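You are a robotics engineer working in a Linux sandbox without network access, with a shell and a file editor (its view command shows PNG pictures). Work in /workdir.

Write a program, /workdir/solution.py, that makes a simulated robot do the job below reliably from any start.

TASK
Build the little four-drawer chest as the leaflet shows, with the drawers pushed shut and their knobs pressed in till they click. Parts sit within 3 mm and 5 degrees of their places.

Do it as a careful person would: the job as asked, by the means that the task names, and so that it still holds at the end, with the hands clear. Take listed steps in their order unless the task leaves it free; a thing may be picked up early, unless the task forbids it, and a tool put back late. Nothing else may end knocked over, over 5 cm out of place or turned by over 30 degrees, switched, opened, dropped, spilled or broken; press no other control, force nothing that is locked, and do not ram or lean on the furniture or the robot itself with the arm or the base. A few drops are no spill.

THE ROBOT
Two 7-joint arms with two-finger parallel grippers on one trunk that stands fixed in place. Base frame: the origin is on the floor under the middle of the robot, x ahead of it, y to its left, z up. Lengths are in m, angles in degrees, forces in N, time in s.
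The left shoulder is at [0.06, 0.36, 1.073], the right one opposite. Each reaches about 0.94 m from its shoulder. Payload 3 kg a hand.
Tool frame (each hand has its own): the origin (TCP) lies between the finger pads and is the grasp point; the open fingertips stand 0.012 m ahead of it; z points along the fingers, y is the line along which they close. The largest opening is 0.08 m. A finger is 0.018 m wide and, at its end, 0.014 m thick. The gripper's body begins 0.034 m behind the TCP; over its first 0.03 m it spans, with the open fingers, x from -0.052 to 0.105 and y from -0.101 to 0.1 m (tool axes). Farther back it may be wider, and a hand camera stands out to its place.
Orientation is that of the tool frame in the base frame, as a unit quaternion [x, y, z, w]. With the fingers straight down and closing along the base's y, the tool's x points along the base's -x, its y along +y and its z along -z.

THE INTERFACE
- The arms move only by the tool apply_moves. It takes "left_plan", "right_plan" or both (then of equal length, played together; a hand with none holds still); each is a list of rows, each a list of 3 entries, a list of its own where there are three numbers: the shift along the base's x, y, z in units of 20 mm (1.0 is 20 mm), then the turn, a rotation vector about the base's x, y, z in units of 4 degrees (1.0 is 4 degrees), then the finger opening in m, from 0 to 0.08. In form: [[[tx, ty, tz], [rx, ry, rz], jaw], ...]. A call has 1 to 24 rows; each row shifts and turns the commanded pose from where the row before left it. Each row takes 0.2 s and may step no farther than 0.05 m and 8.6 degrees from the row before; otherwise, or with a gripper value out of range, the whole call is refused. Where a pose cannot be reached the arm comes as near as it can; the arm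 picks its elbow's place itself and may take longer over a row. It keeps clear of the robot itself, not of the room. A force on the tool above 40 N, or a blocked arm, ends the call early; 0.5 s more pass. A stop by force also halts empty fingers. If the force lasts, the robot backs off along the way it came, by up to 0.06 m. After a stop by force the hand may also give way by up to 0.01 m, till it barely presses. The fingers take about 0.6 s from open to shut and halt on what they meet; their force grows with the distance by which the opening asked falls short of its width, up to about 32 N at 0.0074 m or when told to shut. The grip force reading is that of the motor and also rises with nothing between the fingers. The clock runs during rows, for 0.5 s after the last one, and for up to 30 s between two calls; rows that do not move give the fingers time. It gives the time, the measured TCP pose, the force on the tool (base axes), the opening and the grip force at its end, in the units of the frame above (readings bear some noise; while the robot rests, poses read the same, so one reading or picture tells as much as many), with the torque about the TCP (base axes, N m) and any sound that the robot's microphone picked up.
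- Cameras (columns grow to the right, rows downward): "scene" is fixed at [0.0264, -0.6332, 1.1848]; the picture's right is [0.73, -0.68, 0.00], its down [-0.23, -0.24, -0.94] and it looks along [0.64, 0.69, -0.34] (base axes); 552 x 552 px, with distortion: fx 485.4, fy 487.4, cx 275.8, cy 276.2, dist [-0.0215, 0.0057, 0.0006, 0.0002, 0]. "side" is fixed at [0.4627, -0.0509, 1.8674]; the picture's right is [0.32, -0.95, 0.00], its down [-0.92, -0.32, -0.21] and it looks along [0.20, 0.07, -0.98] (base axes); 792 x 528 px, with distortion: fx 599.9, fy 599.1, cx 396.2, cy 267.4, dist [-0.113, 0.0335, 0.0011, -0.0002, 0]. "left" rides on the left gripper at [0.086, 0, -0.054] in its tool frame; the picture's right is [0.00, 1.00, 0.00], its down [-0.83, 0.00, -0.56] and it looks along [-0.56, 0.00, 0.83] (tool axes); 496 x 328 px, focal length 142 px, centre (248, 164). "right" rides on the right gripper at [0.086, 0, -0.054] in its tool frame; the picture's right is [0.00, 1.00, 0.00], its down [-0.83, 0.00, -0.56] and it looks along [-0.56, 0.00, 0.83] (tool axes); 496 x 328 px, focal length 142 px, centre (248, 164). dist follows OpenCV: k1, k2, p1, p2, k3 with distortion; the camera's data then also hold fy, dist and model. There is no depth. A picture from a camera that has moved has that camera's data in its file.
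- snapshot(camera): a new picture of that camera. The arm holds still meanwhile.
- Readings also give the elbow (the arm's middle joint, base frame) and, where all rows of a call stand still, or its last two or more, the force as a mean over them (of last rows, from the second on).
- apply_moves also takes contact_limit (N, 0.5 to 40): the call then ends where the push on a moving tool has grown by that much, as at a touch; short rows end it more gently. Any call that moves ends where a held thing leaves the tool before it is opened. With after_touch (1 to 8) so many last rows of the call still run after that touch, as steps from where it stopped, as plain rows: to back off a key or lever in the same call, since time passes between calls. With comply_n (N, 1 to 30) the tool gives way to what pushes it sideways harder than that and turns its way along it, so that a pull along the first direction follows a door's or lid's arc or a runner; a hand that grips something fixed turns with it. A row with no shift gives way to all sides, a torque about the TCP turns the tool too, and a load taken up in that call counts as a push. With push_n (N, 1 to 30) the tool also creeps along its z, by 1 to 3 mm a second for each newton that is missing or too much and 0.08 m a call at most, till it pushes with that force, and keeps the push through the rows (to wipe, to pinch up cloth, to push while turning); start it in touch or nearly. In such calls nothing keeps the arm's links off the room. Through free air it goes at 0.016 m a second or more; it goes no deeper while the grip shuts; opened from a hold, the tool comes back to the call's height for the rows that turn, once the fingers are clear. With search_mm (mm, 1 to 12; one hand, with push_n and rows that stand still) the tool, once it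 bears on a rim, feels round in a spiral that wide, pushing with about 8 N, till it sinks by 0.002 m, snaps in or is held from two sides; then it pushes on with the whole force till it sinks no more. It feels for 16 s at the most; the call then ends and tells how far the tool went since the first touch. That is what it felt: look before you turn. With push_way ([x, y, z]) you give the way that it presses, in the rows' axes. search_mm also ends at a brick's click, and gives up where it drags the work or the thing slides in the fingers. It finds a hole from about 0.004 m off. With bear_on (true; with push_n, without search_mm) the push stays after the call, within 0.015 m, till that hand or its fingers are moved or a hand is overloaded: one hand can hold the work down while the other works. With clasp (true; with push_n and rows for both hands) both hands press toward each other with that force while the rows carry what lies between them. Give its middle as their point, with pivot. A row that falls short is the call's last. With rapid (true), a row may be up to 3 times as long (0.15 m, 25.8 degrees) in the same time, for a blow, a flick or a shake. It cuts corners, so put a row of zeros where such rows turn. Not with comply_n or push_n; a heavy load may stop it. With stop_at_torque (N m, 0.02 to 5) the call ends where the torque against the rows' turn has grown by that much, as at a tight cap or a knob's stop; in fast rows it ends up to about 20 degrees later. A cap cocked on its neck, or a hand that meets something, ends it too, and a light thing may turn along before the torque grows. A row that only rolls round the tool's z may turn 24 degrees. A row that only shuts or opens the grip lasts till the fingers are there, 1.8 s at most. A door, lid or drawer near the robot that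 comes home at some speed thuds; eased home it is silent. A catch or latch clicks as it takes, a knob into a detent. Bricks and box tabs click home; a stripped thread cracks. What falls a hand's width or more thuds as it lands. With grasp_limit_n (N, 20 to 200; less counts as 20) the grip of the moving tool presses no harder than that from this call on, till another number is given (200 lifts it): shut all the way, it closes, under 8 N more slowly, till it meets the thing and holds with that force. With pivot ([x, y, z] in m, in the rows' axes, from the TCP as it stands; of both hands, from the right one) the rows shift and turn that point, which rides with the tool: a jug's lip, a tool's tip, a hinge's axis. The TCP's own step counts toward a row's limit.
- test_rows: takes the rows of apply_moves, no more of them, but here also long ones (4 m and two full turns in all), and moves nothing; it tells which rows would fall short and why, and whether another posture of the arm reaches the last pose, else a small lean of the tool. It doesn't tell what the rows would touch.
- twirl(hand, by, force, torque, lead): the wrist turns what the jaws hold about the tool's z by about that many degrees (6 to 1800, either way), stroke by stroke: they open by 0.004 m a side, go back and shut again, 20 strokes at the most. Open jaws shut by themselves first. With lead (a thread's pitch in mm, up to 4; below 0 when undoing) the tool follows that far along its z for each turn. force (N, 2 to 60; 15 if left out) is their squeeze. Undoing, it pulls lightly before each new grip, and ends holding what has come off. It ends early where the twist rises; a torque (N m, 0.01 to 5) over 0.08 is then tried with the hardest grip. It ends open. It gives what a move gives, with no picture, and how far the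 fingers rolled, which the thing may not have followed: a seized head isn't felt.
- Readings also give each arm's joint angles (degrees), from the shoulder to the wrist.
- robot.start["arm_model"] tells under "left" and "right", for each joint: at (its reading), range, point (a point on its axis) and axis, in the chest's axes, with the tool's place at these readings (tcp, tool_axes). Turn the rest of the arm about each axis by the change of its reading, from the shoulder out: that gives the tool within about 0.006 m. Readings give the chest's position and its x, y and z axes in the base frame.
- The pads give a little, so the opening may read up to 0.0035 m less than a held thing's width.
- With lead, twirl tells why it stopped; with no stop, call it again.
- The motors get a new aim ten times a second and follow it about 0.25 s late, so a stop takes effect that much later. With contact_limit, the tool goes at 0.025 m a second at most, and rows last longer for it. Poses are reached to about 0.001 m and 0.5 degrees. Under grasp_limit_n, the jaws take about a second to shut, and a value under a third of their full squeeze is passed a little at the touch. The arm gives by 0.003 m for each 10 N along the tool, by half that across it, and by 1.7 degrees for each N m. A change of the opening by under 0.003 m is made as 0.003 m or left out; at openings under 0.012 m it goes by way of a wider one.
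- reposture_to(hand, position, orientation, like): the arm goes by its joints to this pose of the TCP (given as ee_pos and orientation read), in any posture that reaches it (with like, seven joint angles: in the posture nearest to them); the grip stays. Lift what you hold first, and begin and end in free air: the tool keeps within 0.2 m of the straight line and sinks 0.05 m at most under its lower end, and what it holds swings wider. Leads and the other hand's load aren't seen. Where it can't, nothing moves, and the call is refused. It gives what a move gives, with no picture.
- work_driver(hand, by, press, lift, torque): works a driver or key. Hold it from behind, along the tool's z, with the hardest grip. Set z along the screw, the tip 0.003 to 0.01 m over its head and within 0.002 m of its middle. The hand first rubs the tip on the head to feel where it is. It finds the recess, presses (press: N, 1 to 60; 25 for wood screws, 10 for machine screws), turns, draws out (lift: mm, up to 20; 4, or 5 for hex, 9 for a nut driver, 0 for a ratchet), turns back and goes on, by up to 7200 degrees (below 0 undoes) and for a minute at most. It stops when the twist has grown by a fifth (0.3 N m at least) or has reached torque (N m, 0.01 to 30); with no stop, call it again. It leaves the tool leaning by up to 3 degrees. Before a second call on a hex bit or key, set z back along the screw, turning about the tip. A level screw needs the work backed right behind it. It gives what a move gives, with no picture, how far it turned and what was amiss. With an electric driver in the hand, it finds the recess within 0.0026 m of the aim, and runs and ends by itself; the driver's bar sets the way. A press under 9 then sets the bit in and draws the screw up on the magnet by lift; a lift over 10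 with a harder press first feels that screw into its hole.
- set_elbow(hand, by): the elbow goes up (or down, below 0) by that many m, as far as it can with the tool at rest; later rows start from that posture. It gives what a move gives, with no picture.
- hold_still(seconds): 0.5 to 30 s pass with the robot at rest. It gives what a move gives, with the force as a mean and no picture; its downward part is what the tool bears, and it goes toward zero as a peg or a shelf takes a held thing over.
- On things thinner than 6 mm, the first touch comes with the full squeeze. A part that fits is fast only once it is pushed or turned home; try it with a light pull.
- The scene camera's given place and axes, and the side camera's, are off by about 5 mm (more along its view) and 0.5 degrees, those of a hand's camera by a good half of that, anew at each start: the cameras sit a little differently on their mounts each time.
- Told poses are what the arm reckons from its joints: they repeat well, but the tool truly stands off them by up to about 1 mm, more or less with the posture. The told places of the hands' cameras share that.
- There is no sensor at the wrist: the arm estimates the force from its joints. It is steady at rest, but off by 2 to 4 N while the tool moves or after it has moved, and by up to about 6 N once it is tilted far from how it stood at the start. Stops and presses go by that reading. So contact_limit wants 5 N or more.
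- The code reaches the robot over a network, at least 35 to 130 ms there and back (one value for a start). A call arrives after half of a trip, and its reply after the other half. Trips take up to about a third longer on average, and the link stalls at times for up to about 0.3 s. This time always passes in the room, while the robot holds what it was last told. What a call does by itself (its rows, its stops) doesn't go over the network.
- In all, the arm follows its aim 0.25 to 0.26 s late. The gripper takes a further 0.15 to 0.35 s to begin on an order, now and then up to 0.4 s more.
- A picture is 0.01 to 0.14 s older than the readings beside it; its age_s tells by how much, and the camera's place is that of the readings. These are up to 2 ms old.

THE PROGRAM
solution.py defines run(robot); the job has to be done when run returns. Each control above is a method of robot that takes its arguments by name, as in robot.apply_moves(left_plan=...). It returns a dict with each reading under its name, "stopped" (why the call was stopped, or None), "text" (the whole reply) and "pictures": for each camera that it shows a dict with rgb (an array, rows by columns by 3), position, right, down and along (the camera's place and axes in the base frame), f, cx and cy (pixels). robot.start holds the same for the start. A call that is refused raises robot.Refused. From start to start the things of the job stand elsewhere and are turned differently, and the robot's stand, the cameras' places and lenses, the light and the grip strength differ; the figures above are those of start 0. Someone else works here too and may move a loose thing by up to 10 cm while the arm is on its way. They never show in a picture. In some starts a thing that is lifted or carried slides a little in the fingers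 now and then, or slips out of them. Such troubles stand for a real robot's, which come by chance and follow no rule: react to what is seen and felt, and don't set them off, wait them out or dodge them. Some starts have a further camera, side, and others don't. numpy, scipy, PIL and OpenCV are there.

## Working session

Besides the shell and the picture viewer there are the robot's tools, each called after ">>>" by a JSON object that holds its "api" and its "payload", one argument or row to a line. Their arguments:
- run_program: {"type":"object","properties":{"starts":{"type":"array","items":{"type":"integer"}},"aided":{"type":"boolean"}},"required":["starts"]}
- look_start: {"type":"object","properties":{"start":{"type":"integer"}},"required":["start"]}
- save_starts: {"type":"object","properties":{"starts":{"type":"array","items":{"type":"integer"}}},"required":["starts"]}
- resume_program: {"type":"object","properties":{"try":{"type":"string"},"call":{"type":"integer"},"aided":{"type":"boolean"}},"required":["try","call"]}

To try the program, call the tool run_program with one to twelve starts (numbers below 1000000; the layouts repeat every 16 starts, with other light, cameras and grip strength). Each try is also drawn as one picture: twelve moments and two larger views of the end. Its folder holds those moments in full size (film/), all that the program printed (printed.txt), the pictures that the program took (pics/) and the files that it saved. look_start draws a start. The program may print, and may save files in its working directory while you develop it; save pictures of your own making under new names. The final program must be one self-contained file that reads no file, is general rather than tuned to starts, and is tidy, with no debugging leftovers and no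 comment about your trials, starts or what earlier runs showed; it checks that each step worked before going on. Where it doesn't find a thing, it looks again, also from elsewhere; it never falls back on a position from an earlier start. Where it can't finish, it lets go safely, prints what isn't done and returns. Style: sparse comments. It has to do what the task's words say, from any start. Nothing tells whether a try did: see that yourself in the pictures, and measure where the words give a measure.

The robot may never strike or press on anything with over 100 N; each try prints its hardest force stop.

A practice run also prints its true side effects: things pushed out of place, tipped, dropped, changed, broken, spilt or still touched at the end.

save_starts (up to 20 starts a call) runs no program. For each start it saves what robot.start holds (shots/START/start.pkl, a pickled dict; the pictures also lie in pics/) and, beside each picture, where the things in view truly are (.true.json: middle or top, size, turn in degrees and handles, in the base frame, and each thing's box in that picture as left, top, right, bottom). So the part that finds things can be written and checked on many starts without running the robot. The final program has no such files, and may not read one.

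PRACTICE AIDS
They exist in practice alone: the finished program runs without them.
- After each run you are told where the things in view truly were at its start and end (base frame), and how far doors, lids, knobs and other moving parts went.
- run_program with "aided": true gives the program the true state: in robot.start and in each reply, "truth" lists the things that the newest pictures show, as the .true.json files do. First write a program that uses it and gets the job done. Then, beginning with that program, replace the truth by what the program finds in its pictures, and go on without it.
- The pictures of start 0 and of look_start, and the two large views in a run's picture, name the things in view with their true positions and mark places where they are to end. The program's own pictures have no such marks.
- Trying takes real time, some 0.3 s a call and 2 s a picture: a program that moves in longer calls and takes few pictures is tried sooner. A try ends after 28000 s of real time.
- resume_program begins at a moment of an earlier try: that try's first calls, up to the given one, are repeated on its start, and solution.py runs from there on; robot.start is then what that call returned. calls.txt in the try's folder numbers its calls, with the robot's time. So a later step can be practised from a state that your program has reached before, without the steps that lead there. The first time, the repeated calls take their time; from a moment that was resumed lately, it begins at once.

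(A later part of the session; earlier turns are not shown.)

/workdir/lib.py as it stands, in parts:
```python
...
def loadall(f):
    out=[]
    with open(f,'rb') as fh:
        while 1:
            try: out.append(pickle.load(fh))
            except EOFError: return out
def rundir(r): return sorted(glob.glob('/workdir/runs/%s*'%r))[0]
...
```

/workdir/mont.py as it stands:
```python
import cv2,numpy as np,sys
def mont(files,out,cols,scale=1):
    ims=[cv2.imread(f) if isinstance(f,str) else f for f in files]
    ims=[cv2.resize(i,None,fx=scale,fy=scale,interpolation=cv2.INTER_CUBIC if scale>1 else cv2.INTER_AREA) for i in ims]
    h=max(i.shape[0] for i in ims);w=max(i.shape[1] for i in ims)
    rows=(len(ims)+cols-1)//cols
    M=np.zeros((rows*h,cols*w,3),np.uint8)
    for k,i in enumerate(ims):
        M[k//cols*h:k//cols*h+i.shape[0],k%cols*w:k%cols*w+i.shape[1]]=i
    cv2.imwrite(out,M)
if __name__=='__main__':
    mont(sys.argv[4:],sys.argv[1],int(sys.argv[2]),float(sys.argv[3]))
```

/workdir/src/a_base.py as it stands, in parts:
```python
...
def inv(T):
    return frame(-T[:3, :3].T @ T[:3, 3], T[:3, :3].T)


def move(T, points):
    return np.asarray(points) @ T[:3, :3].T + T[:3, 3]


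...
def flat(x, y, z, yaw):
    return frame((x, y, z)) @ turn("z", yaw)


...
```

```bash
cd /workdir && cat x0.py tv.py lib.py
```

```text
import time, traceback
def note(x):
    with open('trace.txt','a') as f: f.write('# %s\n'%x)
_attempt=Job.attempt
def _att(self,step,*a):
    note('# '+step.__name__)
    _attempt(self,step,*a)
    print('%s%.0f'%(step.__name__[4:7],self.arms[0].state['time_s']),end=' ')
Job.attempt=_att
_T=Trouble.__init__
def _t(self,m,*a):
    _T(self,m,*a); note('TROUBLE '+m); job=_JOB[0]; W=job.world
    e=dict(msg=m,state={k:v for k,v in job.arms[0].state.items() if k!='pictures'},bench=W.bench.pose,leaflet=(W.leaflet.shape.boxes,W.leaflet.pose),rack=W.rack.pose,board=W.board.pose,
           parts=[(p.pose,p.hand,p.fitted,p.seat) for p in W.parts],station=job.station,steadying=job.steadying and job.steadying.hand,eyes=[a.eye.pose for a in job.arms],jaws=[a.jaw for a in job.arms],nviews=_N[0])
    with open('troubles.pkl','ab') as f: pickle.dump(e,f)
_JOB=[None]; _J=Job.__init__
def _j(self,r): _J(self,r); _JOB[0]=self
Job.__init__=_j
Trouble.__init__=_t
def _event(job,kind,view,thing,before):
    W=job.world
    e=dict(kind=kind,n=view.n,i=W.parts.index(thing),before=before,after=thing.pose,match=thing.match,eye=view.eye.pose,rack=W.rack.pose,board=W.board.pose,
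           parts=[(p.pose,p.hand,p.fitted,p.seat) for p in W.parts],truth=view.truth,t=job.arms[0].state['time_s'])
    with open('events.pkl','ab') as f: pickle.dump(e,f)
def _err(view,thing):
    if not view.truth: return ''
    c=move(view.placed(thing),(PLINTH if thing.name=='plinth' else thing.shape).middle)
    d=min((np.array(t['centre'])-c for t in view.truth if 'centre' in t and (thing.name.split()[0] in t['name'])),key=np.linalg.norm,default=np.ones(3))
    return ' TRUE%s'%np.round(d*1e3,1)
_sight=Seer.sight
def _s(self,view,thing,*a,**k):
    b=thing.pose
    try: d=_sight(self,view,thing,*a,**k)
    finally:
        note('sight v%d %s m%.2f %s%s'%(view.n,thing.name,thing.match,show(thing.pose),_err(view,thing))); _event(self,'sight',view,thing,b)
    return d
Seer.sight=_s
_sh=Seer.sight_held
def _s2(self,view,part):
    b=part.pose; _sh(self,view,part); arm=self.arms[HANDS.index(part.hand)]
    note('held v%d %s m%.2f off %s%s'%(view.n,part.name,part.match,show(arm.grip_used.pose@part.pose),_err(view,part))); _event(self,'held',view,part,b)
Seer.sight_held=_s2
_V2=View.__init__; _N=[0]; _TRUTH=[None]
def _num(self,*a,**k):
    _V2(self,*a,**k); self.n=_N[0]; _N[0]+=1; self.truth=_TRUTH[0]
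View.__init__=_num
_cf=Arm.can_follow
def _c(self,*poses):
    chain=(self.aim,)+poses; rows=[self.row(between(A,B)) for A,B in zip(chain,poses)]
    try: text=self.robot.test_rows(**{self.hand+'_plan':rows})['text']
    except self.robot.Refused as e: note('refused %s'%e); return False
    if 'fall short' in text: note('test %s n%d %s'%(self.hand[0],len(rows),text[:110].replace('\n',' ')))
    return 'fall short' not in text
Arm.can_follow=_c
_ro=Mover.route
def _r(self,arm,B):
    w=_ro(self,arm,B)
    if w is None: note('noroute %s %s'%(arm.hand[0],show(B)))
    return w
Mover.route=_r
_run=run
def run(robot):
    class Spy:
        def __getattr__(s,k): return getattr(robot,k)
        def snapshot(s,**k):
            r=robot.snapshot(**k); _TRUTH[0]=r.get('truth'); return r
    try: _run(Spy())
    except Exception: print(traceback.format_exc()[-900:])
"""compact trace: tv.py run t0 t1 [all]"""
import sys,re,glob
d=sorted(glob.glob('runs/%s*'%sys.argv[1]))[0]; t0,t1=float(sys.argv[2]),float(sys.argv[3]); t=0; full=len(sys.argv)>4
L=open(d+'/trace.txt').read().split('\n'); 
def sq(l):
    l=re.sub(r'\s+',' ',l).replace('[ ','[').replace(' ]',']').replace("'",'').replace('apply ','').replace('contact_limit','cl')
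    l=re.sub(r', push_way: \[.*?\]','',l); l=re.sub(r'stopped in row (\d+) \(\w+ hand\): the force on the tool changed.*',r'TOUCH\1',l)
    l=re.sub(r'(\d)\.([ \]])',r'\1\2',l).replace('w0.0','w').replace('r[0 0 ','r[').replace('r[-0 0 ','r[').replace(' side panel','').replace(' panel','')
    l=re.sub(r'the \w+ tool went since the first touch: ','went',l).replace('push_n','p').replace('search_mm','S').replace('r[0 -0 ','r[').replace('r[-0 -0 ','r[').replace(' TRUE',' T').replace('# sight','#S').replace('# held','#H')
    return l[:150]
for i,l in enumerate(L):
    if not l: continue
    l,_,q=l.partition(' @')
    if sys.argv[-1]=='q': l=re.sub(r' F\[.*','',l)+' '+q.replace(', ',' ')
    l=re.sub(r'(\| )?hardest press of base[^|]*(\| )?','',l)
    if l[0]!='#': t=float(l.split()[0])
    if t0<=t<=t1:
        nxt=L[i+1] if i+1<len(L) else ''
        plain=l[0]!='#' and '{' not in l and re.search(r'w0\.\d+ *$',l)
        if full or not plain or '{' in nxt: print(sq(l))
import glob,pickle,json
exec(''.join(open(f).read() for f in sorted(glob.glob('/workdir/src/[a-z]_*.py'))))
from mont import mont
def overlay(v,things,scale=3,crop=None,scene=(),dots=True):
    im=np.clip(255*(v.rgb[:,:,::-1]/255.)**0.75,0,255).astype(np.uint8)
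    im=cv2.resize(im,None,fx=scale,fy=scale,interpolation=cv2.INTER_CUBIC)
    allp=[]
    for t in things:
        if t.pose is None: continue
        P,px,n,l,_=v.edges(t,list(things)+list(scene),crowd=0)
        allp.append(px)
        if dots:
            for p in px: cv2.circle(im,tuple(np.round(((p+0.5)*scale-0.5)*16).astype(int)),12,(255,255,0),-1,cv2.LINE_AA,4)
    if crop=='auto':
        a=np.vstack(allp); crop=(max(0,a[:,0].min()-8),a[:,0].max()+8,max(0,a[:,1].min()-8),a[:,1].max()+8) if len(a) else None
    if crop: im=im[int(crop[2]*scale):int(crop[3]*scale),int(crop[0]*scale):int(crop[1]*scale)]
    return np.ascontiguousarray(im[::-1,::-1])
def truth_things(truth):
    out=[]
    for t in [t for t in truth if 'foot_top_z' in t]:
        x,y,z=t['centre']; T=flat(x,y,t['foot_top_z'][0],t['yaw']); n=t['name']
        m={'chest plinth':(PLINTH,mm(0,0,0)),'left side panel':(LEFT_SIDE,mm(-3,0,0)),'right side panel':(RIGHT_SIDE,mm(3,0,0)),'middle panel':(MIDDLE,mm(0,0,0)),'back panel':(BACK,mm(0,0,0)),'dowel':(DOWEL,mm(0,0,0)),'chest top':(TOP,mm(0,0,0)),'small drawer':(DRAWER,mm(0,0,0)),'drawer knob':(KNOB,mm(0,0,10))}
        if n in m: out.append(Thing(n,m[n][0],T@m[n][1]))
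    return out
def show(T): 
    return '%s r%s'%(np.round(T[:3,3]*1000,2),np.round(Rotation.from_matrix(T[:3,:3]).as_euler('xyz',degrees=True),2))
def loadlog(f):
    log=pickle.load(open(f,'rb')); eyes={h:Eye(h) for h in HANDS}
    views=[View(p,eyes[h],r[h+'_gripper_width']) for h,r,p,t in log]
    return log,eyes,views
np.set_printoptions(suppress=True,linewidth=160)
def loadfit(run):
    log,eyes,views=loadlog(run+'/log.pkl')
    th=truth_things(max([l[3] for l in log],key=len))
    E,Ps=pickle.load(open(run+'/fit.pkl','rb'))
    for h in eyes: eyes[h].pose=E[h]
    for t,P in zip(th,Ps): t.pose=P
    return views,th
def fuse(pairs,ax,val,ur,vr,res=0.1,grid=5,dmax=0.2,scene=(),gamma=0.7):
    """pairs (view,thing); plane axis ax = val (mm) in the part's frame"""
    us=np.arange(ur[0],ur[1],res);vs=np.arange(vr[1],vr[0],-res)
    a,b=[i for i in range(3) if i!=ax]
    P=np.zeros((len(vs),len(us),3));P[...,a]=us[None];P[...,b]=vs[:,None];P[...,ax]=val
    S=np.zeros((len(vs),len(us),3));W=np.zeros((len(vs),len(us),1))+1e-9
    for v,t in pairs:
        T=v.placed(t); X=move(T,P*MM); d=X.mean((0,1))-v.camera[:3,3]; D=np.linalg.norm(d)
        if D>dmax: continue
        c=abs(T[:3,ax]@d/D)
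        Xs=X[::5,::5]; m=v.sees(Xs.reshape(-1,3),scene).reshape(Xs.shape[:2])
        m=cv2.resize(m.astype(np.float32),X.shape[1::-1])[...,None]*(c/D**2)**3
        im=v.sample(v.project(X)); S+=im*m; W+=m
    im=np.clip(255*(np.clip(S/W,0,255)/255)**gamma,0,255).astype(np.uint8)[...,::-1].copy()
    for g in np.arange(np.ceil(ur[0]/grid),ur[1]/grid)*grid:
        x=int(round((g-ur[0])/res)); cv2.putText(im,str(int(g)),(x-8,12),0,0.35,(0,255,255))
        for h in np.arange(np.ceil(vr[0]/grid),vr[1]/grid)*grid: cv2.circle(im,(x,int(round((vr[1]-h)/res))),1,(255,255,0),-1)
    for h in np.arange(np.ceil(vr[0]/grid),vr[1]/grid)*grid: cv2.putText(im,str(int(h)),(0,int(round((vr[1]-h)/res))+4),0,0.35,(0,255,255))
    return im
def loadpic(f,eye,jaw=0.08):
    d=json.load(open(f[:-4]+'.json')); d['rgb']=cv2.imread(f)[:,:,::-1]
    return View(d,eye,jaw)
def loadviews(run):
    out=[];eyes={h:Eye(h) for h in HANDS}
    with open(run+'/views.pkl','rb') as f:
        while 1:
            try: h,d,jaw,o,E=pickle.load(f)
            except EOFError: break
            out.append(View(d,eyes[h],jaw,o)); out[-1].then=E
    return out,eyes
def loadall(f):
    out=[]
    with open(f,'rb') as fh:
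        while 1:
            try: out.append(pickle.load(fh))
            except EOFError: return out
def rundir(r): return sorted(glob.glob('/workdir/runs/%s*'%r))[0]
def setworld(W,e):
    W.rack.pose,W.board.pose=e['rack'],e['board']
    if 'bench' in e:
        W.bench.pose=e['bench']; W.leaflet.shape=Shape(e['leaflet'][0].reshape(-1,6)/MM,step=12); W.leaflet.pose=e['leaflet'][1]
    for p,(pose,hand,fitted,seat) in zip(W.parts,e['parts']):
        if fitted: W.attach(p,seat)
        p.pose,p.hand=pose,hand
    return W
def job_from(run,i,start=None):
    import mock
    e=loadall(rundir(run)+'/troubles.pkl')[i]; n=int(rundir(run).split('start')[-1])%16
    f=mock.Fake(n); f.start.update({k:v for k,v in e['state'].items() if k!='pictures'}); 
    for h in HANDS: f.q[h]=np.radians(f.start[h+'_joint angles']); f.T[h]=frame(f.start[h+'_ee_pos'],Rotation.from_quat(f.start[h+'_orientation']).as_matrix())
    chest=frame(f.start['chest position'],np.array(f.start['chest axes']).T); f.ch={h:Chain(f.start['arm_model'][h],chest) for h in HANDS}
    j=Job(f); setworld(j.world,e); j.station=e['station']
    for a,jaw,E in zip(j.arms,e['jaws'],e['eyes']):
        a.jaw=jaw; a.eye.pose=E; a.held=next((p for p in j.world.parts if p.hand==a.hand),None)
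        if e['steadying']==a.hand: j.steadying=a
    return j
```

```bash
cd /workdir && grep -n "^# #" runs/030_start26*/trace.txt | head -20; python3 tv.py 030_start26 262 356 all
```

```text
1:# # find_bench
6:# # survey
20:# # bring_plinth
49:# # fit_panel
75:# # fit_panel
101:# # fit_panel
127:# # fit_panel
153:# # fit_dowel
193:# # fit_dowel
263.5 l n5 [732.9 269.2 799.8] r[179.7 -0.2 -149.8] F[1.6 -0.8 0] w251 
#S v47 dowel m0.85 [733.1 269.3 747.6] r[0] T[-0.1 -2.3 1.4]
265.3 l n5 {cl: 6} [733.2 269.3 778.9] r[179.7 -0.2 -149.8] F[-0.2 -0.4 0.3] w251 
266.5 l n1 [733.3 269.3 779] r[179.7 -0.2 -149.8] F[-0.1 -0.5 0.3] w073 
267.6 l n2 [733.3 269.3 779] r[179.7 -0.2 -149.8] F[-0.2 -0.5 0.4] w073 
269.1 l n5 [732.7 269.3 790.3] r[179.7 -0.2 -149.8] F[3.5 0.2 -1.6] w073 
274.3 l n22 [676.5 184.8 906.1] r[-179.7 0 121.6] F[1.4 0.5 -0.5] w073 
#H v48 dowel m0.89 off [-0.4 0.5 -0.1] r[-0] T[-1.2 -1 1.9]
#S v48 plinth m0.94 [678.1 117.9 738.7] r[-88.9] T[-0.1 -0.9 1.3]
276.1 l n5 [676.4 184.5 898.3] r[179.8 -0.1 121] F[0.9 2.1 -0.8] w073 
#H v49 dowel m0.90 off [-0.4 0.5 -2.4] r[0] T[-1.3 -0.7 4.4]
#S v49 plinth m0.91 [678.2 117.6 738.5] r[-89.1] T[-0.2 -0.6 1.5]
277.1 l n1 [676.7 184.4 900.3] r[179.7 -0.2 121] F[1.8 2.2 -1.5] w073 
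#H v50 dowel m0.80 off [-0.2 0.5 -0.3] r[-0] T[-1.1 -0.5 1.9]
#S v50 plinth m0.92 [678.1 117.6 738.5] r[-88.9] T[-0.1 -0.6 1.5]
278.1 l n1 [676.4 184.5 898] r[179.8 -0.1 121] F[2.4 3.6 -0.5] w073 
#H v51 dowel m0.95 off [-0.2 0.5 -0.3] r[-0] T[-1.1 -0.3 2.1]
#S v51 plinth m0.91 [678.1 117.4 738.5] r[-89] T[-0.1 -0.4 1.5]
279.3 l n2 {cl: 6} [675.8 183.7 890.6] r[179.8 -0.1 121] F[0 3.4 0.6] w073 
280.4 l n5 {cl: 6} [675.9 184 886.4] r[179.8 -0.1 121] F[1.1 -0.3 0.3] w073 TOUCH3
281.6 l n3 {p: 9} [676.6 183.8 882.6] r[179.6 0 121] F[-0.7 1.4 7.1] w073 
282.5 l n1 [676.6 183.8 882.5] r[179.7 -0.2 120.9] F[1.3 0.9 1.8] w073 
283.3 l n1 {cl: 6} [674.9 185.8 883.7] r[179.8 -0.1 120.9] F[1.2 0.3 -2.7] w073 
284.5 l n3 {cl: 6} [675.7 186 882.4] r[179.8 -0.1 120.9] F[0.1 0.9 -1.2] w073 TOUCH3
285.7 l n3 {p: 9} [676.5 185.2 881.6] r[179.6 0 121] F[-0.9 0.3 10.6] w073 
286.9 l n3 {cl: 12} [676.7 185.1 873.4] r[179.5 0.2 121] F[-1.6 0.2 14.7] w073 
288.1 l n3 {p: 12} [676.6 185.1 873.4] r[179.5 0.4 121] F[1.2 0.3 11.6] w073 
289.7 l n1 [676.7 185.1 873.4] r[179.5 0.4 121] F[0.2 0.7 -1.2] w241 
290.5 l n1 [676.7 185.1 873.5] r[179.5 0.4 121] F[0.3 0.7 -1] w241 
292.0 l n4 [674.8 186.4 906.1] r[179.7 -0 121] F[0.9 1.8 -2.8] w241 
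293.2 l n1 [674.8 186.4 906.2] r[179.7 -0 121] F[0.7 1.7 -2.9] w000 
294.0 l n1 [676.7 184.1 906] r[179.9 -0.1 121] F[0.6 1.8 0.3] w000 
296.1 l n6 {cl: 6} [677.2 183.8 885.8] r[179.9 -0.1 121] F[1.9 3.7 -0.9] w000 TOUCH6
297.6 l n5 {p: 12} [677.7 183.7 885.5] r[179.7 0.2 121] F[-0.5 1.8 11.5] w000 
298.5 l n1 [676.9 184.3 891.5] r[179.9 -0.1 120.9] F[0.9 1.5 -2.8] w000 
299.5 l n2 [676.5 184.2 911.5] r[179.9 -0.1 120.9] F[-0.3 1 -1.1] w000 
#S v52 plinth m0.90 [678 117.6 738.4] r[-88.8] T[-0 -0.6 1.6]
# # fit_dowel
304.6 l n17 [591.4 -64.9 824.3] r[179.9 0.1 -179.8] F[2.8 2 0.2] w241 
#S v53 dowel m0.98 [590.9 -65.7 738.6] r[0] T[-0.9 -2.3 1.4]
306.3 l n5 [591 -66 790.3] r[179.9 0.1 -179.8] F[0.5 1.2 -0.4] w241 
#S v54 dowel m0.94 [591.1 -65.9 738.6] r[0] T[-1.1 -2.1 1.4]
308.0 l n5 {cl: 6} [590.6 -65.6 770] r[179.9 0.1 -179.8] F[0.4 0.7 1] w241 
309.2 l n1 [590.6 -65.6 770.2] r[179.9 0.2 179.7] F[2.2 1.6 1.8] w073 
310.3 l n2 [590.6 -65.6 770.2] r[179.9 0.2 179.7] F[2.2 1.4 1.9] w073 
311.9 l n5 [590.7 -65.8 781.8] r[179.9 0.1 179.7] F[3.3 2.6 -1.9] w073 
317.2 l n23 [679.2 50.8 906.3] r[-180 0 91.1] F[0.1 -0.3 -1.7] w073 
#H v55 dowel m0.86 off [0.6 0.4 -0.5] r[-0] T[-0.9 0 1.2]
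#S v55 plinth m0.83 [678 117.9 738.3] r[-88.5] T[-0 -0.9 1.7]
319.3 l n5 [678.5 51.3 897.7] r[-180 0 91.1] F[-0.2 3.3 -2] w073 
#H v56 dowel m0.82 off [0.6 0.4 -0.6] r[-0] T[-0.5 -0.5 2.1]
#S v56 plinth m0.81 [678.1 117.9 738] r[-88.5] T[-0.1 -0.9 2]
320.9 l n2 {cl: 6} [678.6 51.3 890.1] r[-180 0 91.1] F[1.9 1.3 -0.8] w073 
322.1 l n5 {cl: 6} [678.6 51.1 888] r[-180 0 91.1] F[3.2 2.1 -1.1] w073 TOUCH3
323.3 l n3 {p: 9} [679.3 50.5 887.7] r[179.8 0 91.1] F[-0.9 2 9.3] w073 
324.1 l n1 [678.8 51 887.6] r[179.8 0 91.1] F[1.6 1.4 0.5] w073 
325.1 l n1 {cl: 6} [679.3 53.6 888.8] r[-180 0 91.1] F[1.7 2.3 1.3] w073 
326.1 l n4 {cl: 6} [679.4 53 887.7] r[-180 0 91.1] F[2.6 1.2 -0.8] w073 TOUCH2
327.3 l n3 {p: 9} [679.8 51.8 887.6] r[179.8 0 91.1] F[-0.7 3 10.6] w073 
328.1 l n1 [679.2 52.6 887.5] r[179.8 0 91.1] F[1.8 0.8 1.8] w073 
329.0 l n1 {cl: 6} [679.2 49.7 888.2] r[-179.9 -0.1 91.1] F[3.6 3.2 -1.6] w073 
330.0 l n4 {cl: 6} [679.2 49.5 887.3] r[-180 0 91.1] F[2.2 2.2 0.5] w073 TOUCH2
331.2 l n3 {p: 9} [679.6 48.7 887.1] r[179.9 0.1 91.1] F[0.3 2.3 9.5] w073 
332.2 l n1 [679.2 49.4 887] r[179.9 0.1 91.1] F[2.3 1.6 2.5] w073 
333.1 l n1 {cl: 6} [681.2 52 888.8] r[-180 0 91.1] F[1.7 1 -0.5] w073 
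334.2 l n4 {cl: 6} [680.8 51.4 887.1] r[-180 0 91.1] F[2.2 0.9 0.2] w073 TOUCH2
335.4 l n3 {p: 9} [680.9 50.8 887.4] r[179.9 0.1 91.1] F[0.3 1.5 8.5] w073 
336.2 l n1 [680.8 52.2 887.1] r[-180 0 91.1] F[1.5 0.4 3.5] w073 
337.0 l n1 {cl: 6} [677.7 50.6 889.1] r[-179.9 -0.1 91.1] F[2.3 2.1 0.7] w073 
338.1 l n4 {cl: 6} [677.7 50.6 887.2] r[-179.9 -0.1 91.1] F[2.5 1.6 -2.6] w073 TOUCH2
339.3 l n3 {p: 9} [678.8 49.6 886.3] r[179.8 0 91.1] F[-0.9 2.8 8.5] w073 
340.1 l n1 [678.4 50.3 886.3] r[179.8 0 91.1] F[1.7 2.4 4.1] w073 
341.1 l n2 {cl: 6} [679.3 55 887.2] r[180 -0.2 91.1] F[2.1 3.7 -1.5] w073 
342.5 l n4 {cl: 6} [678.7 54 869.5] r[-180 0 91.1] F[1.5 1.5 0.6] w073 
343.7 l n3 {p: 12} [679.6 53.1 869.7] r[179.8 0.2 91.1] F[-2.4 3.9 14] w073 
345.5 l n1 [679.6 53 869.6] r[179.9 0.2 91.1] F[2.9 1.6 1.5] w241 
346.3 l n1 [679.7 53 869.7] r[179.8 0.2 91.1] F[3 1.7 1.5] w241 
347.8 l n4 [679.2 54 902] r[-179.9 -0.2 91.1] F[3.2 2.9 -0.5] w241 
349.0 l n1 [678.9 53.6 902.2] r[-179.9 -0.2 91.1] F[1.9 2.9 0.2] w000 
349.8 l n1 [679.7 51 901.6] r[-179.9 -0.2 91.1] F[0.8 1.5 -0.5] w000 
351.4 l n5 {cl: 6} [679.8 50.2 881.2] r[-179.9 -0.2 91.1] F[2.1 1.5 0.8] w000 
352.2 l n1 [679.8 50.4 892.9] r[-179.9 -0.2 91.1] F[2.5 0.7 0.1] w000 
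353.2 l n2 [679.8 50.5 913] r[-179.9 -0.2 91.1] F[0.4 1.2 -1.5] w000 
# TROUBLE the dowel is not in its seat
```

```bash
cd /workdir && cat w3.py; cat > q1.py <<'E'
from lib import *
import sys
for run in sys.argv[1:]:
    ev=loadall(rundir(run)+'/events.pkl')
    print(run)
    for e in ev:
        if e['kind']=='held' and e['i'] in (5,6) and e['truth']:
            T=e['truth']; pl=[t for t in T if t['name']=='chest plinth']
            if not pl: continue
            P=flat(*pl[0]['centre'][:2],0.74,pl[0]['yaw'])
            s='v%d '%e['n']
            for t in T:
                if 'side' in t['name'] or t['name']=='dowel' or 'back' in t['name']:
                    c=move(inv(P),t['centre'])*1e3
                    if abs(c[0])<90 and abs(c[1])<70: s+=' %s%s'%(t['name'][:2],np.round(c,1))
            print(s)
print([t for t in T if 'side' in t['name']][0])
E
python3 q1.py 030_start26 030_start17 030_start24 030_start22
```

```text
"""w3.py run scale crop(u0,u1,v0,v1) events(view numbers): shows before(left)/after(right) for held/sight events"""
from lib import *
import sys
r=rundir(sys.argv[1]); V,eyes=loadviews(r); E=loadall(r+'/events.pkl'); sc=float(sys.argv[2]); crop=eval(sys.argv[3]); ims=[]
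for a in sys.argv[4:]:
    kind={'h':'held','s':'sight'}[a[0]]; mode=a[-1] if a[-1] in 'bn' else 'a'; n=int(a[1:].rstrip('bn'))
    e=[e for e in E if e['n']==n and e['kind']==kind][0]; W=setworld(World(),e); v=V[n]; v.eye.pose=e['eye']; t=W.parts[e['i']]
    t.pose=e['before'] if mode=='b' else e['after']
    ims.append(overlay(v,[t],sc,crop,scene=W.scene,dots=mode!='n'))
cols=max(1,1300//ims[0].shape[1]); ims+=[ims[0]*0]*(-len(ims)%cols if len(ims)>cols else 0)
cv2.imwrite('/tmp/a.png',np.vstack([np.hstack(ims[i:i+cols]) for i in range(0,len(ims),cols)]))
030_start26
v17 
v48  le[-64.    3.1  66. ] ri[65.1  3.9 66. ] ba[ 0.8 47.  70. ] do[-68.   -0.8 152. ]
v49  le[-64.    3.1  66. ] ri[65.1  3.9 66. ] ba[ 0.8 47.  70. ] do[-68.   -0.8 144. ]
v50  le[-64.    3.1  66. ] ri[65.1  3.9 66. ] ba[ 0.8 47.  70. ] do[-68.   -0.8 146. ]
v51  le[-64.    3.1  66. ] ri[65.1  3.9 66. ] ba[ 0.8 47.  70. ] do[-68.   -0.8 144. ]
v55  le[-64.    3.1  66. ] ri[65.1  3.9 66. ] ba[-0.2 47.  70. ] do[ 66.   -0.2 151. ] do[-67.    0.2 120. ]
v56  le[-64.    3.1  66. ] ri[65.1  3.9 66. ] ba[-0.2 47.  70. ] do[ 66.   -0.2 143. ] do[-67.    0.2 120. ]
030_start17
v23 
v82  le[-64.8   2.9  66. ] ri[64.   3.4 66. ] ba[-0.9 47.4 70. ] do[-69.3   0.7 151. ]
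v83  le[-64.8   2.9  66. ] ri[64.   3.4 66. ] ba[-0.9 47.4 70. ] do[-69.3   0.7 143. ]
v87  le[-64.8   2.9  66. ] ri[64.   3.4 66. ] ba[ 0.5 47.  70. ] do[ 62.6  -0.6 151. ] do[-67.5  -0.7 119. ]
v88  le[-64.8   2.9  66. ] ri[64.   3.4 66. ] ba[ 0.5 47.  70. ] do[ 62.2   0.3 143. ] do[-67.5  -0.7 119. ]
v89  le[-64.8   2.9  66. ] ri[64.   3.4 66. ] ba[ 0.5 47.  70. ] do[ 62.2   0.3 147. ] do[-67.5  -0.7 119. ]
030_start24
v105 
v141  le[-64.9   3.3  66. ] ri[64.2  3.8 66. ] ba[-1.3 48.1 70. ] do[-68.1  -0.6 151. ]
v142  le[-64.9   3.3  66. ] ri[64.2  3.8 66. ] ba[-1.3 48.1 70. ] do[-68.1  -0.6 143. ]
v147  le[-65.    2.3  66. ] ri[64.2  3.8 66. ] ba[ 0.6 47.  70. ] do[ 67.1   0.7 150. ] do[-67.    0.3 119. ]
v148  le[-65.    2.3  66. ] ri[64.2  3.8 66. ] ba[ 0.6 47.  70. ] do[ 67.1   0.7 143. ] do[-67.    0.3 119. ]
030_start22
v49  le[-64.1   2.9  66. ] ri[64.   3.1 66. ] ba[ 0.2 47.  70. ] do[-67.   -0.2 151. ]
v50  le[-64.1   2.9  66. ] ri[64.   3.1 66. ] ba[ 0.2 47.  70. ] do[-67.   -0.2 143. ]
v54  le[-65.1   2.9  66. ] ri[63.9  4.1 66. ] ba[ 0.2 47.  70. ] do[-67.   -0.2 119. ] do[ 67.    0.2 151. ]
v55  le[-65.1   2.9  66. ] ri[63.9  4.1 66. ] ba[ 0.2 47.  70. ] do[-67.   -0.2 119. ] do[ 67.    1.2 143. ]
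{'name': 'left side panel', 'centre': [0.683, 0.133, 0.806], 'size': [0.018, 0.106, 0.104], 'yaw': -91.0, 'tilt': 0, 'foot_top_z': [0.754, 0.858]}
```

```bash
cd /workdir && python3 w3.py 030_start26 6 "(195,300,100,200)" h56n s56 h49n s49 && python3 tv.py 030_start17 330 570 | head -150
```

```text
331.9 r n16 {cl: 12} [636.2 -370.8 848] r[179.8 0.1 64.6] F[-1.3 0.8 1.3] w061 TOUCH16
333.1 r n3 {p: 12} [636.4 -371.1 847.9] r[179.7 -0.1 64.6] F[-3.4 0.4 11.1] w061 
#S v79 plinth m0.87 [578.3 -382.4 738.2] r[-115.7] T[-1.3 -0.6 1.8]
# # fit_dowel
#S v80 dowel m1.00 [401 -420.9 738.4] r[0] T[-2 -1.1 1.6]
#S v81 dowel m1.00 [401.4 -421 738.4] r[0] T[-2.4 -1 1.6]
345.3 r n5 {cl: 6} [401.9 -420.2 769.3] r[-179.8 0.1 -179.9] F[-0.3 0.6 1.3] w251 
#H v82 dowel m0.86 off [-0.3 -0.2 0.7] r[0] T[-0.4 -0 2.2]
#S v82 plinth m0.89 [578.2 -382.3 738.2] r[-115.7] T[-1.2 -0.7 1.8]
#H v83 dowel m0.86 off [-0.3 -0.2 0.7] r[-0] T[0 -0.5 2.8]
#S v83 plinth m0.83 [578.6 -382.1 738] r[-115.5] T[-1.6 -0.9 2]
357.4 r n2 {cl: 6} [607.6 -322 889] r[-179.9 -0.1 64] F[-0.2 1 1.7] w072 
358.5 r n5 {cl: 6} [608.1 -322.1 886.5] r[-179.9 -0.1 64] F[0 0.9 1.6] w072 TOUCH3
359.7 r n3 {p: 9} [608.4 -321.7 886.5] r[179.9 -0.1 64] F[-1.6 1.5 8] w072 
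360.4 r n1 [608.3 -321.9 886.5] r[-179.9 -0.1 64] F[0 1.2 2] w072 
361.2 r n1 {cl: 6} [608.3 -321 889.3] r[-179.9 -0.1 64] F[0.1 0.8 1.1] w072 
362.3 r n5 {cl: 6} [607.7 -320.4 886.3] r[-179.9 -0.1 64] F[0.6 1.1 1.4] w072 TOUCH3
363.4 r n3 {p: 9} [608.1 -320 886.3] r[-179.9 -0.2 64] F[-1.8 2 10] w072 
364.2 r n1 [608 -320.2 886.3] r[-179.9 -0.1 64] F[0.5 1.3 2.1] w072 
364.9 r n1 {cl: 6} [607 -323.7 889.7] r[-179.9 -0.1 64] F[0.4 1.8 0.9] w072 
366.2 r n5 {cl: 6} [607.3 -323.5 882.4] r[-179.9 -0.1 64] F[0.1 1.2 0.1] w072 TOUCH4
367.4 r n3 {p: 9} [607.3 -323.3 880.6] r[-179.9 -0.1 64] F[-2.1 1.3 7.7] w072 
368.6 r n3 {cl: 12} [607.5 -322.5 872.1] r[180 -0.3 64] F[-4.6 3.3 16.7] w076 
369.7 r n3 {p: 12} [607.4 -322.8 871.8] r[180 -0.3 64] F[-3.2 3 12.3] w076 
375.3 r n1 [607.3 -321.3 907.1] r[179.9 0.3 64] F[0.1 0 0.5] w000 
377.0 r n6 {cl: 6} [607.6 -321.1 890.5] r[179.9 0.3 64] F[0.1 0.9 1.6] w000 TOUCH6
378.5 r n5 {p: 12} [608.3 -320.8 890.2] r[179.8 0.1 64] F[-2.1 1.5 11.5] w000 
380.0 r n1 [607.5 -320.5 897.1] r[179.8 0.1 64] F[-0.2 1.2 0] w000 
381.3 r n4 {cl: 6} [607.5 -321 890.4] r[179.8 0.1 64] F[0.7 0.6 0.9] w000 TOUCH4
382.9 r n5 {p: 20} [608.8 -319.5 889.9] r[179.9 -0.2 64.1] F[-5.5 2.3 19.3] w000 
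384.4 r n1 [607.8 -321.5 893] r[179.9 -0.2 64.1] F[-0.5 1.5 -0.5] w000 
385.5 r n3 {cl: 6} [608 -321.3 890.3] r[179.9 -0.2 64.1] F[0.2 1.4 0.4] w000 TOUCH3
390.0 r n20 {p: 30} [609.2 -318.9 886.8] r[179.7 -0.3 64.2] F[-7 4.2 29.5] w000 
391.6 r n1 [607.9 -321.4 887] r[179.7 -0.3 64.1] F[1.9 2.1 6.6] w000 
392.6 r n2 {cl: 6} [607.1 -321.9 887.1] r[179.8 -0.1 64.1] F[0.9 1.6 1] w000 TOUCH2
397.2 r n20 {p: 30} [609 -320.9 886.5] r[179.4 -0.3 64.1] F[-3.3 2.4 29.8] w000 
398.7 r n1 [608.2 -321.1 886.7] r[179.9 -0.2 64] F[2.3 0.6 7.3] w000 
399.8 r n2 {cl: 6} [607.4 -320.5 886.9] r[179.6 -0.3 64] F[1.7 0.1 2.3] w000 TOUCH2
404.3 r n20 {p: 30} [609.3 -320.1 886.5] r[179.4 -0.3 64.1] F[-0.5 0.5 30.2] w000 
405.9 r n1 [607.6 -321.2 886.7] r[179.9 -0.2 64] F[2 0.1 6.5] w000 
406.9 r n2 {cl: 6} [607.3 -321.5 886.8] r[179.7 -0.3 64.1] F[1.9 -0.1 1.7] w000 TOUCH2
411.4 r n20 {p: 30} [609.2 -320.3 886.6] r[179.5 -0.4 64.1] F[-2.1 0.5 30.3] w000 
412.9 r n1 [607.5 -321.5 886.8] r[179.9 -0.2 64] F[2.9 -0.3 5.6] w000 
413.9 r n2 {cl: 6} [607 -321.3 886.9] r[-180 -0.2 64] F[1.1 0.1 1.9] w000 TOUCH2
418.5 r n20 {p: 30} [608.8 -319.9 886.4] r[179.5 -0.4 64.1] F[-3.1 0.8 29.5] w000 
#S v84 plinth m0.84 [579.1 -382.1 737.9] r[-116] T[-1.1 -0.9 2.1]
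# # fit_dowel
#S v85 dowel m0.82 [729.5 -259.9 747.5] r[1.2] T[-4.5 -1.1 1.5]
#S v86 dowel m0.85 [729.8 -259.9 747.5] r[1.2] T[-4.8 -1.1 1.5]
429.5 r n5 {cl: 6} [729.3 -260.2 778.5] r[179.9 0.3 -178.7] F[0.5 0.9 1.8] w239 
#H v87 dowel m0.73 off [0.8 -0.2 0.1] r[0] T[0.6 3.3 2.7]
#S v87 plinth m0.76 [579.4 -382 737.6] r[-116] T[-1.4 -1 2.4]
#H v88 dowel m0.87 off [0.9 -0.1 -3.9] r[-0] T[1.1 2.6 6.4]
#S v88 plinth m0.68 [579.3 -382.3 737.8] r[-116.2] T[-1.3 -0.7 2.2]
#H v89 dowel m0.94 off [1 -0.2 -3.8] r[-0] T[1.3 2.5 6.1]
#S v89 plinth m0.78 [579.4 -382 738] r[-116.3] T[-1.4 -1 2]
444.2 r n2 {cl: 6} [550.1 -441.4 894] r[179.9 -0.2 64] F[0.2 0.5 0] w072 
445.4 r n5 {cl: 6} [550 -441.1 886.9] r[179.9 -0.1 64] F[0.5 0.4 0.7] w072 TOUCH4
446.6 r n3 {p: 9} [550.2 -441 886.8] r[179.8 -0.3 64] F[-2.3 1.8 9.6] w072 
447.4 r n1 [550.2 -441 886.9] r[179.9 -0.1 64] F[0.4 0.2 -0.2] w072 
448.1 r n1 {cl: 6} [551.3 -440.3 889.1] r[179.9 -0.1 64] F[-0.3 0.1 -0.9] w072 
449.2 r n4 {cl: 6} [550.7 -440.6 886.6] r[179.9 -0.1 64] F[0.3 0.2 -0.1] w072 TOUCH3
450.3 r n3 {p: 9} [551.1 -440.1 886.5] r[179.8 -0.3 64] F[-2.1 0.9 9.1] w072 
451.1 r n1 [551.1 -440.1 886.5] r[179.9 -0.1 64] F[0.1 0.2 0.2] w072 
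451.9 r n1 {cl: 6} [549.4 -443.6 889.5] r[179.9 -0.2 64] F[0.6 1.3 -0.8] w072 
452.9 r n4 {cl: 6} [549.2 -443.4 886.7] r[179.9 -0.1 64] F[0.7 0.4 -0.4] w068 TOUCH3
454.1 r n3 {p: 9} [550.1 -442.8 886.4] r[179.8 -0.4 64] F[-1.4 1.3 10.9] w072 
454.8 r n1 [549.9 -442.8 886.5] r[179.6 0.1 63.9] F[0.9 0.5 -0.6] w072 
455.6 r n1 {cl: 6} [551.1 -441.9 889.2] r[179.6 0.1 63.9] F[0.7 0.6 -0.5] w072 
456.6 r n4 {cl: 6} [550.6 -442.2 886.4] r[179.7 0.2 64] F[0.7 1.3 0.5] w072 TOUCH3
457.8 r n3 {p: 9} [551 -442.1 886.3] r[179.7 0 64] F[-1.4 2.6 8.3] w072 
458.5 r n1 [551.1 -442.2 887.2] r[179.6 0.1 63.9] F[0.7 1.6 0.4] w072 
459.3 r n1 {cl: 6} [548.7 -440.7 888.7] r[179.6 0.1 63.9] F[0.8 0.7 0.7] w072 
460.4 r n4 {cl: 6} [548.8 -440.5 886.1] r[179.6 0.1 63.9] F[0.1 0.4 1.3] w072 TOUCH3
461.5 r n3 {p: 9} [548.9 -440.7 886] r[179.7 0 64] F[-2 1.9 8.5] w072 
462.3 r n1 [548.7 -440.8 886] r[179.6 0.1 63.9] F[-0.1 0.4 1.2] w072 
463.0 r n1 {cl: 6} [551.2 -438.3 889.6] r[179.6 0.1 63.9] F[-0.5 0.1 1] w072 
464.2 r n4 {cl: 6} [550.9 -438.5 886.2] r[179.6 0.1 63.9] F[0 0.1 2.4] w072 TOUCH3
465.3 r n3 {p: 9} [551.2 -437.9 886] r[179.6 0.1 63.9] F[-1.7 1.1 9.3] w072 
466.1 r n1 [551.2 -438.1 886.7] r[179.6 0.1 63.9] F[0.3 0.5 1.3] w072 
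467.0 r n2 {cl: 6} [548.3 -444.3 889.3] r[179.6 0.1 63.9] F[0.8 1.2 0.4] w072 
468.1 r n4 {cl: 6} [548.4 -444 885.7] r[179.7 0.2 63.9] F[0.5 0.8 1.1] w072 TOUCH3
469.3 r n3 {p: 9} [548.7 -444.2 885.6] r[179.7 0 64] F[-1.8 2.2 8.6] w072 
470.0 r n1 [548.5 -444.4 886.5] r[179.6 0.1 63.9] F[0.4 1.4 1.1] w072 
471.0 r n2 {cl: 6} [552 -437.6 888] r[179.6 0.1 63.9] F[0.3 1.3 0.4] w072 
472.3 r n4 {cl: 6} [552.1 -437.3 872.8] r[179.6 0.1 63.9] F[0.9 1.9 1.4] w072 
473.5 r n3 {p: 12} [552.2 -437 871] r[179.6 0.1 63.9] F[-2.9 3.9 12.6] w072 
479.2 r n1 [549.6 -442.1 906.1] r[-180 0.3 63.9] F[0.8 1.5 -0.4] w000 
480.9 r n6 {cl: 6} [549.6 -442.7 880.2] r[-180 0.3 63.9] F[-0.3 0.1 1.2] w000 
# TROUBLE the dowel is not in its seat
# TROUBLE no way to fit the dowel
# TROUBLE no way to fit the dowel
# TROUBLE no way to fit the dowel
# TROUBLE no way to fit the dowel
# TROUBLE no way to fit the dowel
# TROUBLE no way to fit the dowel
```

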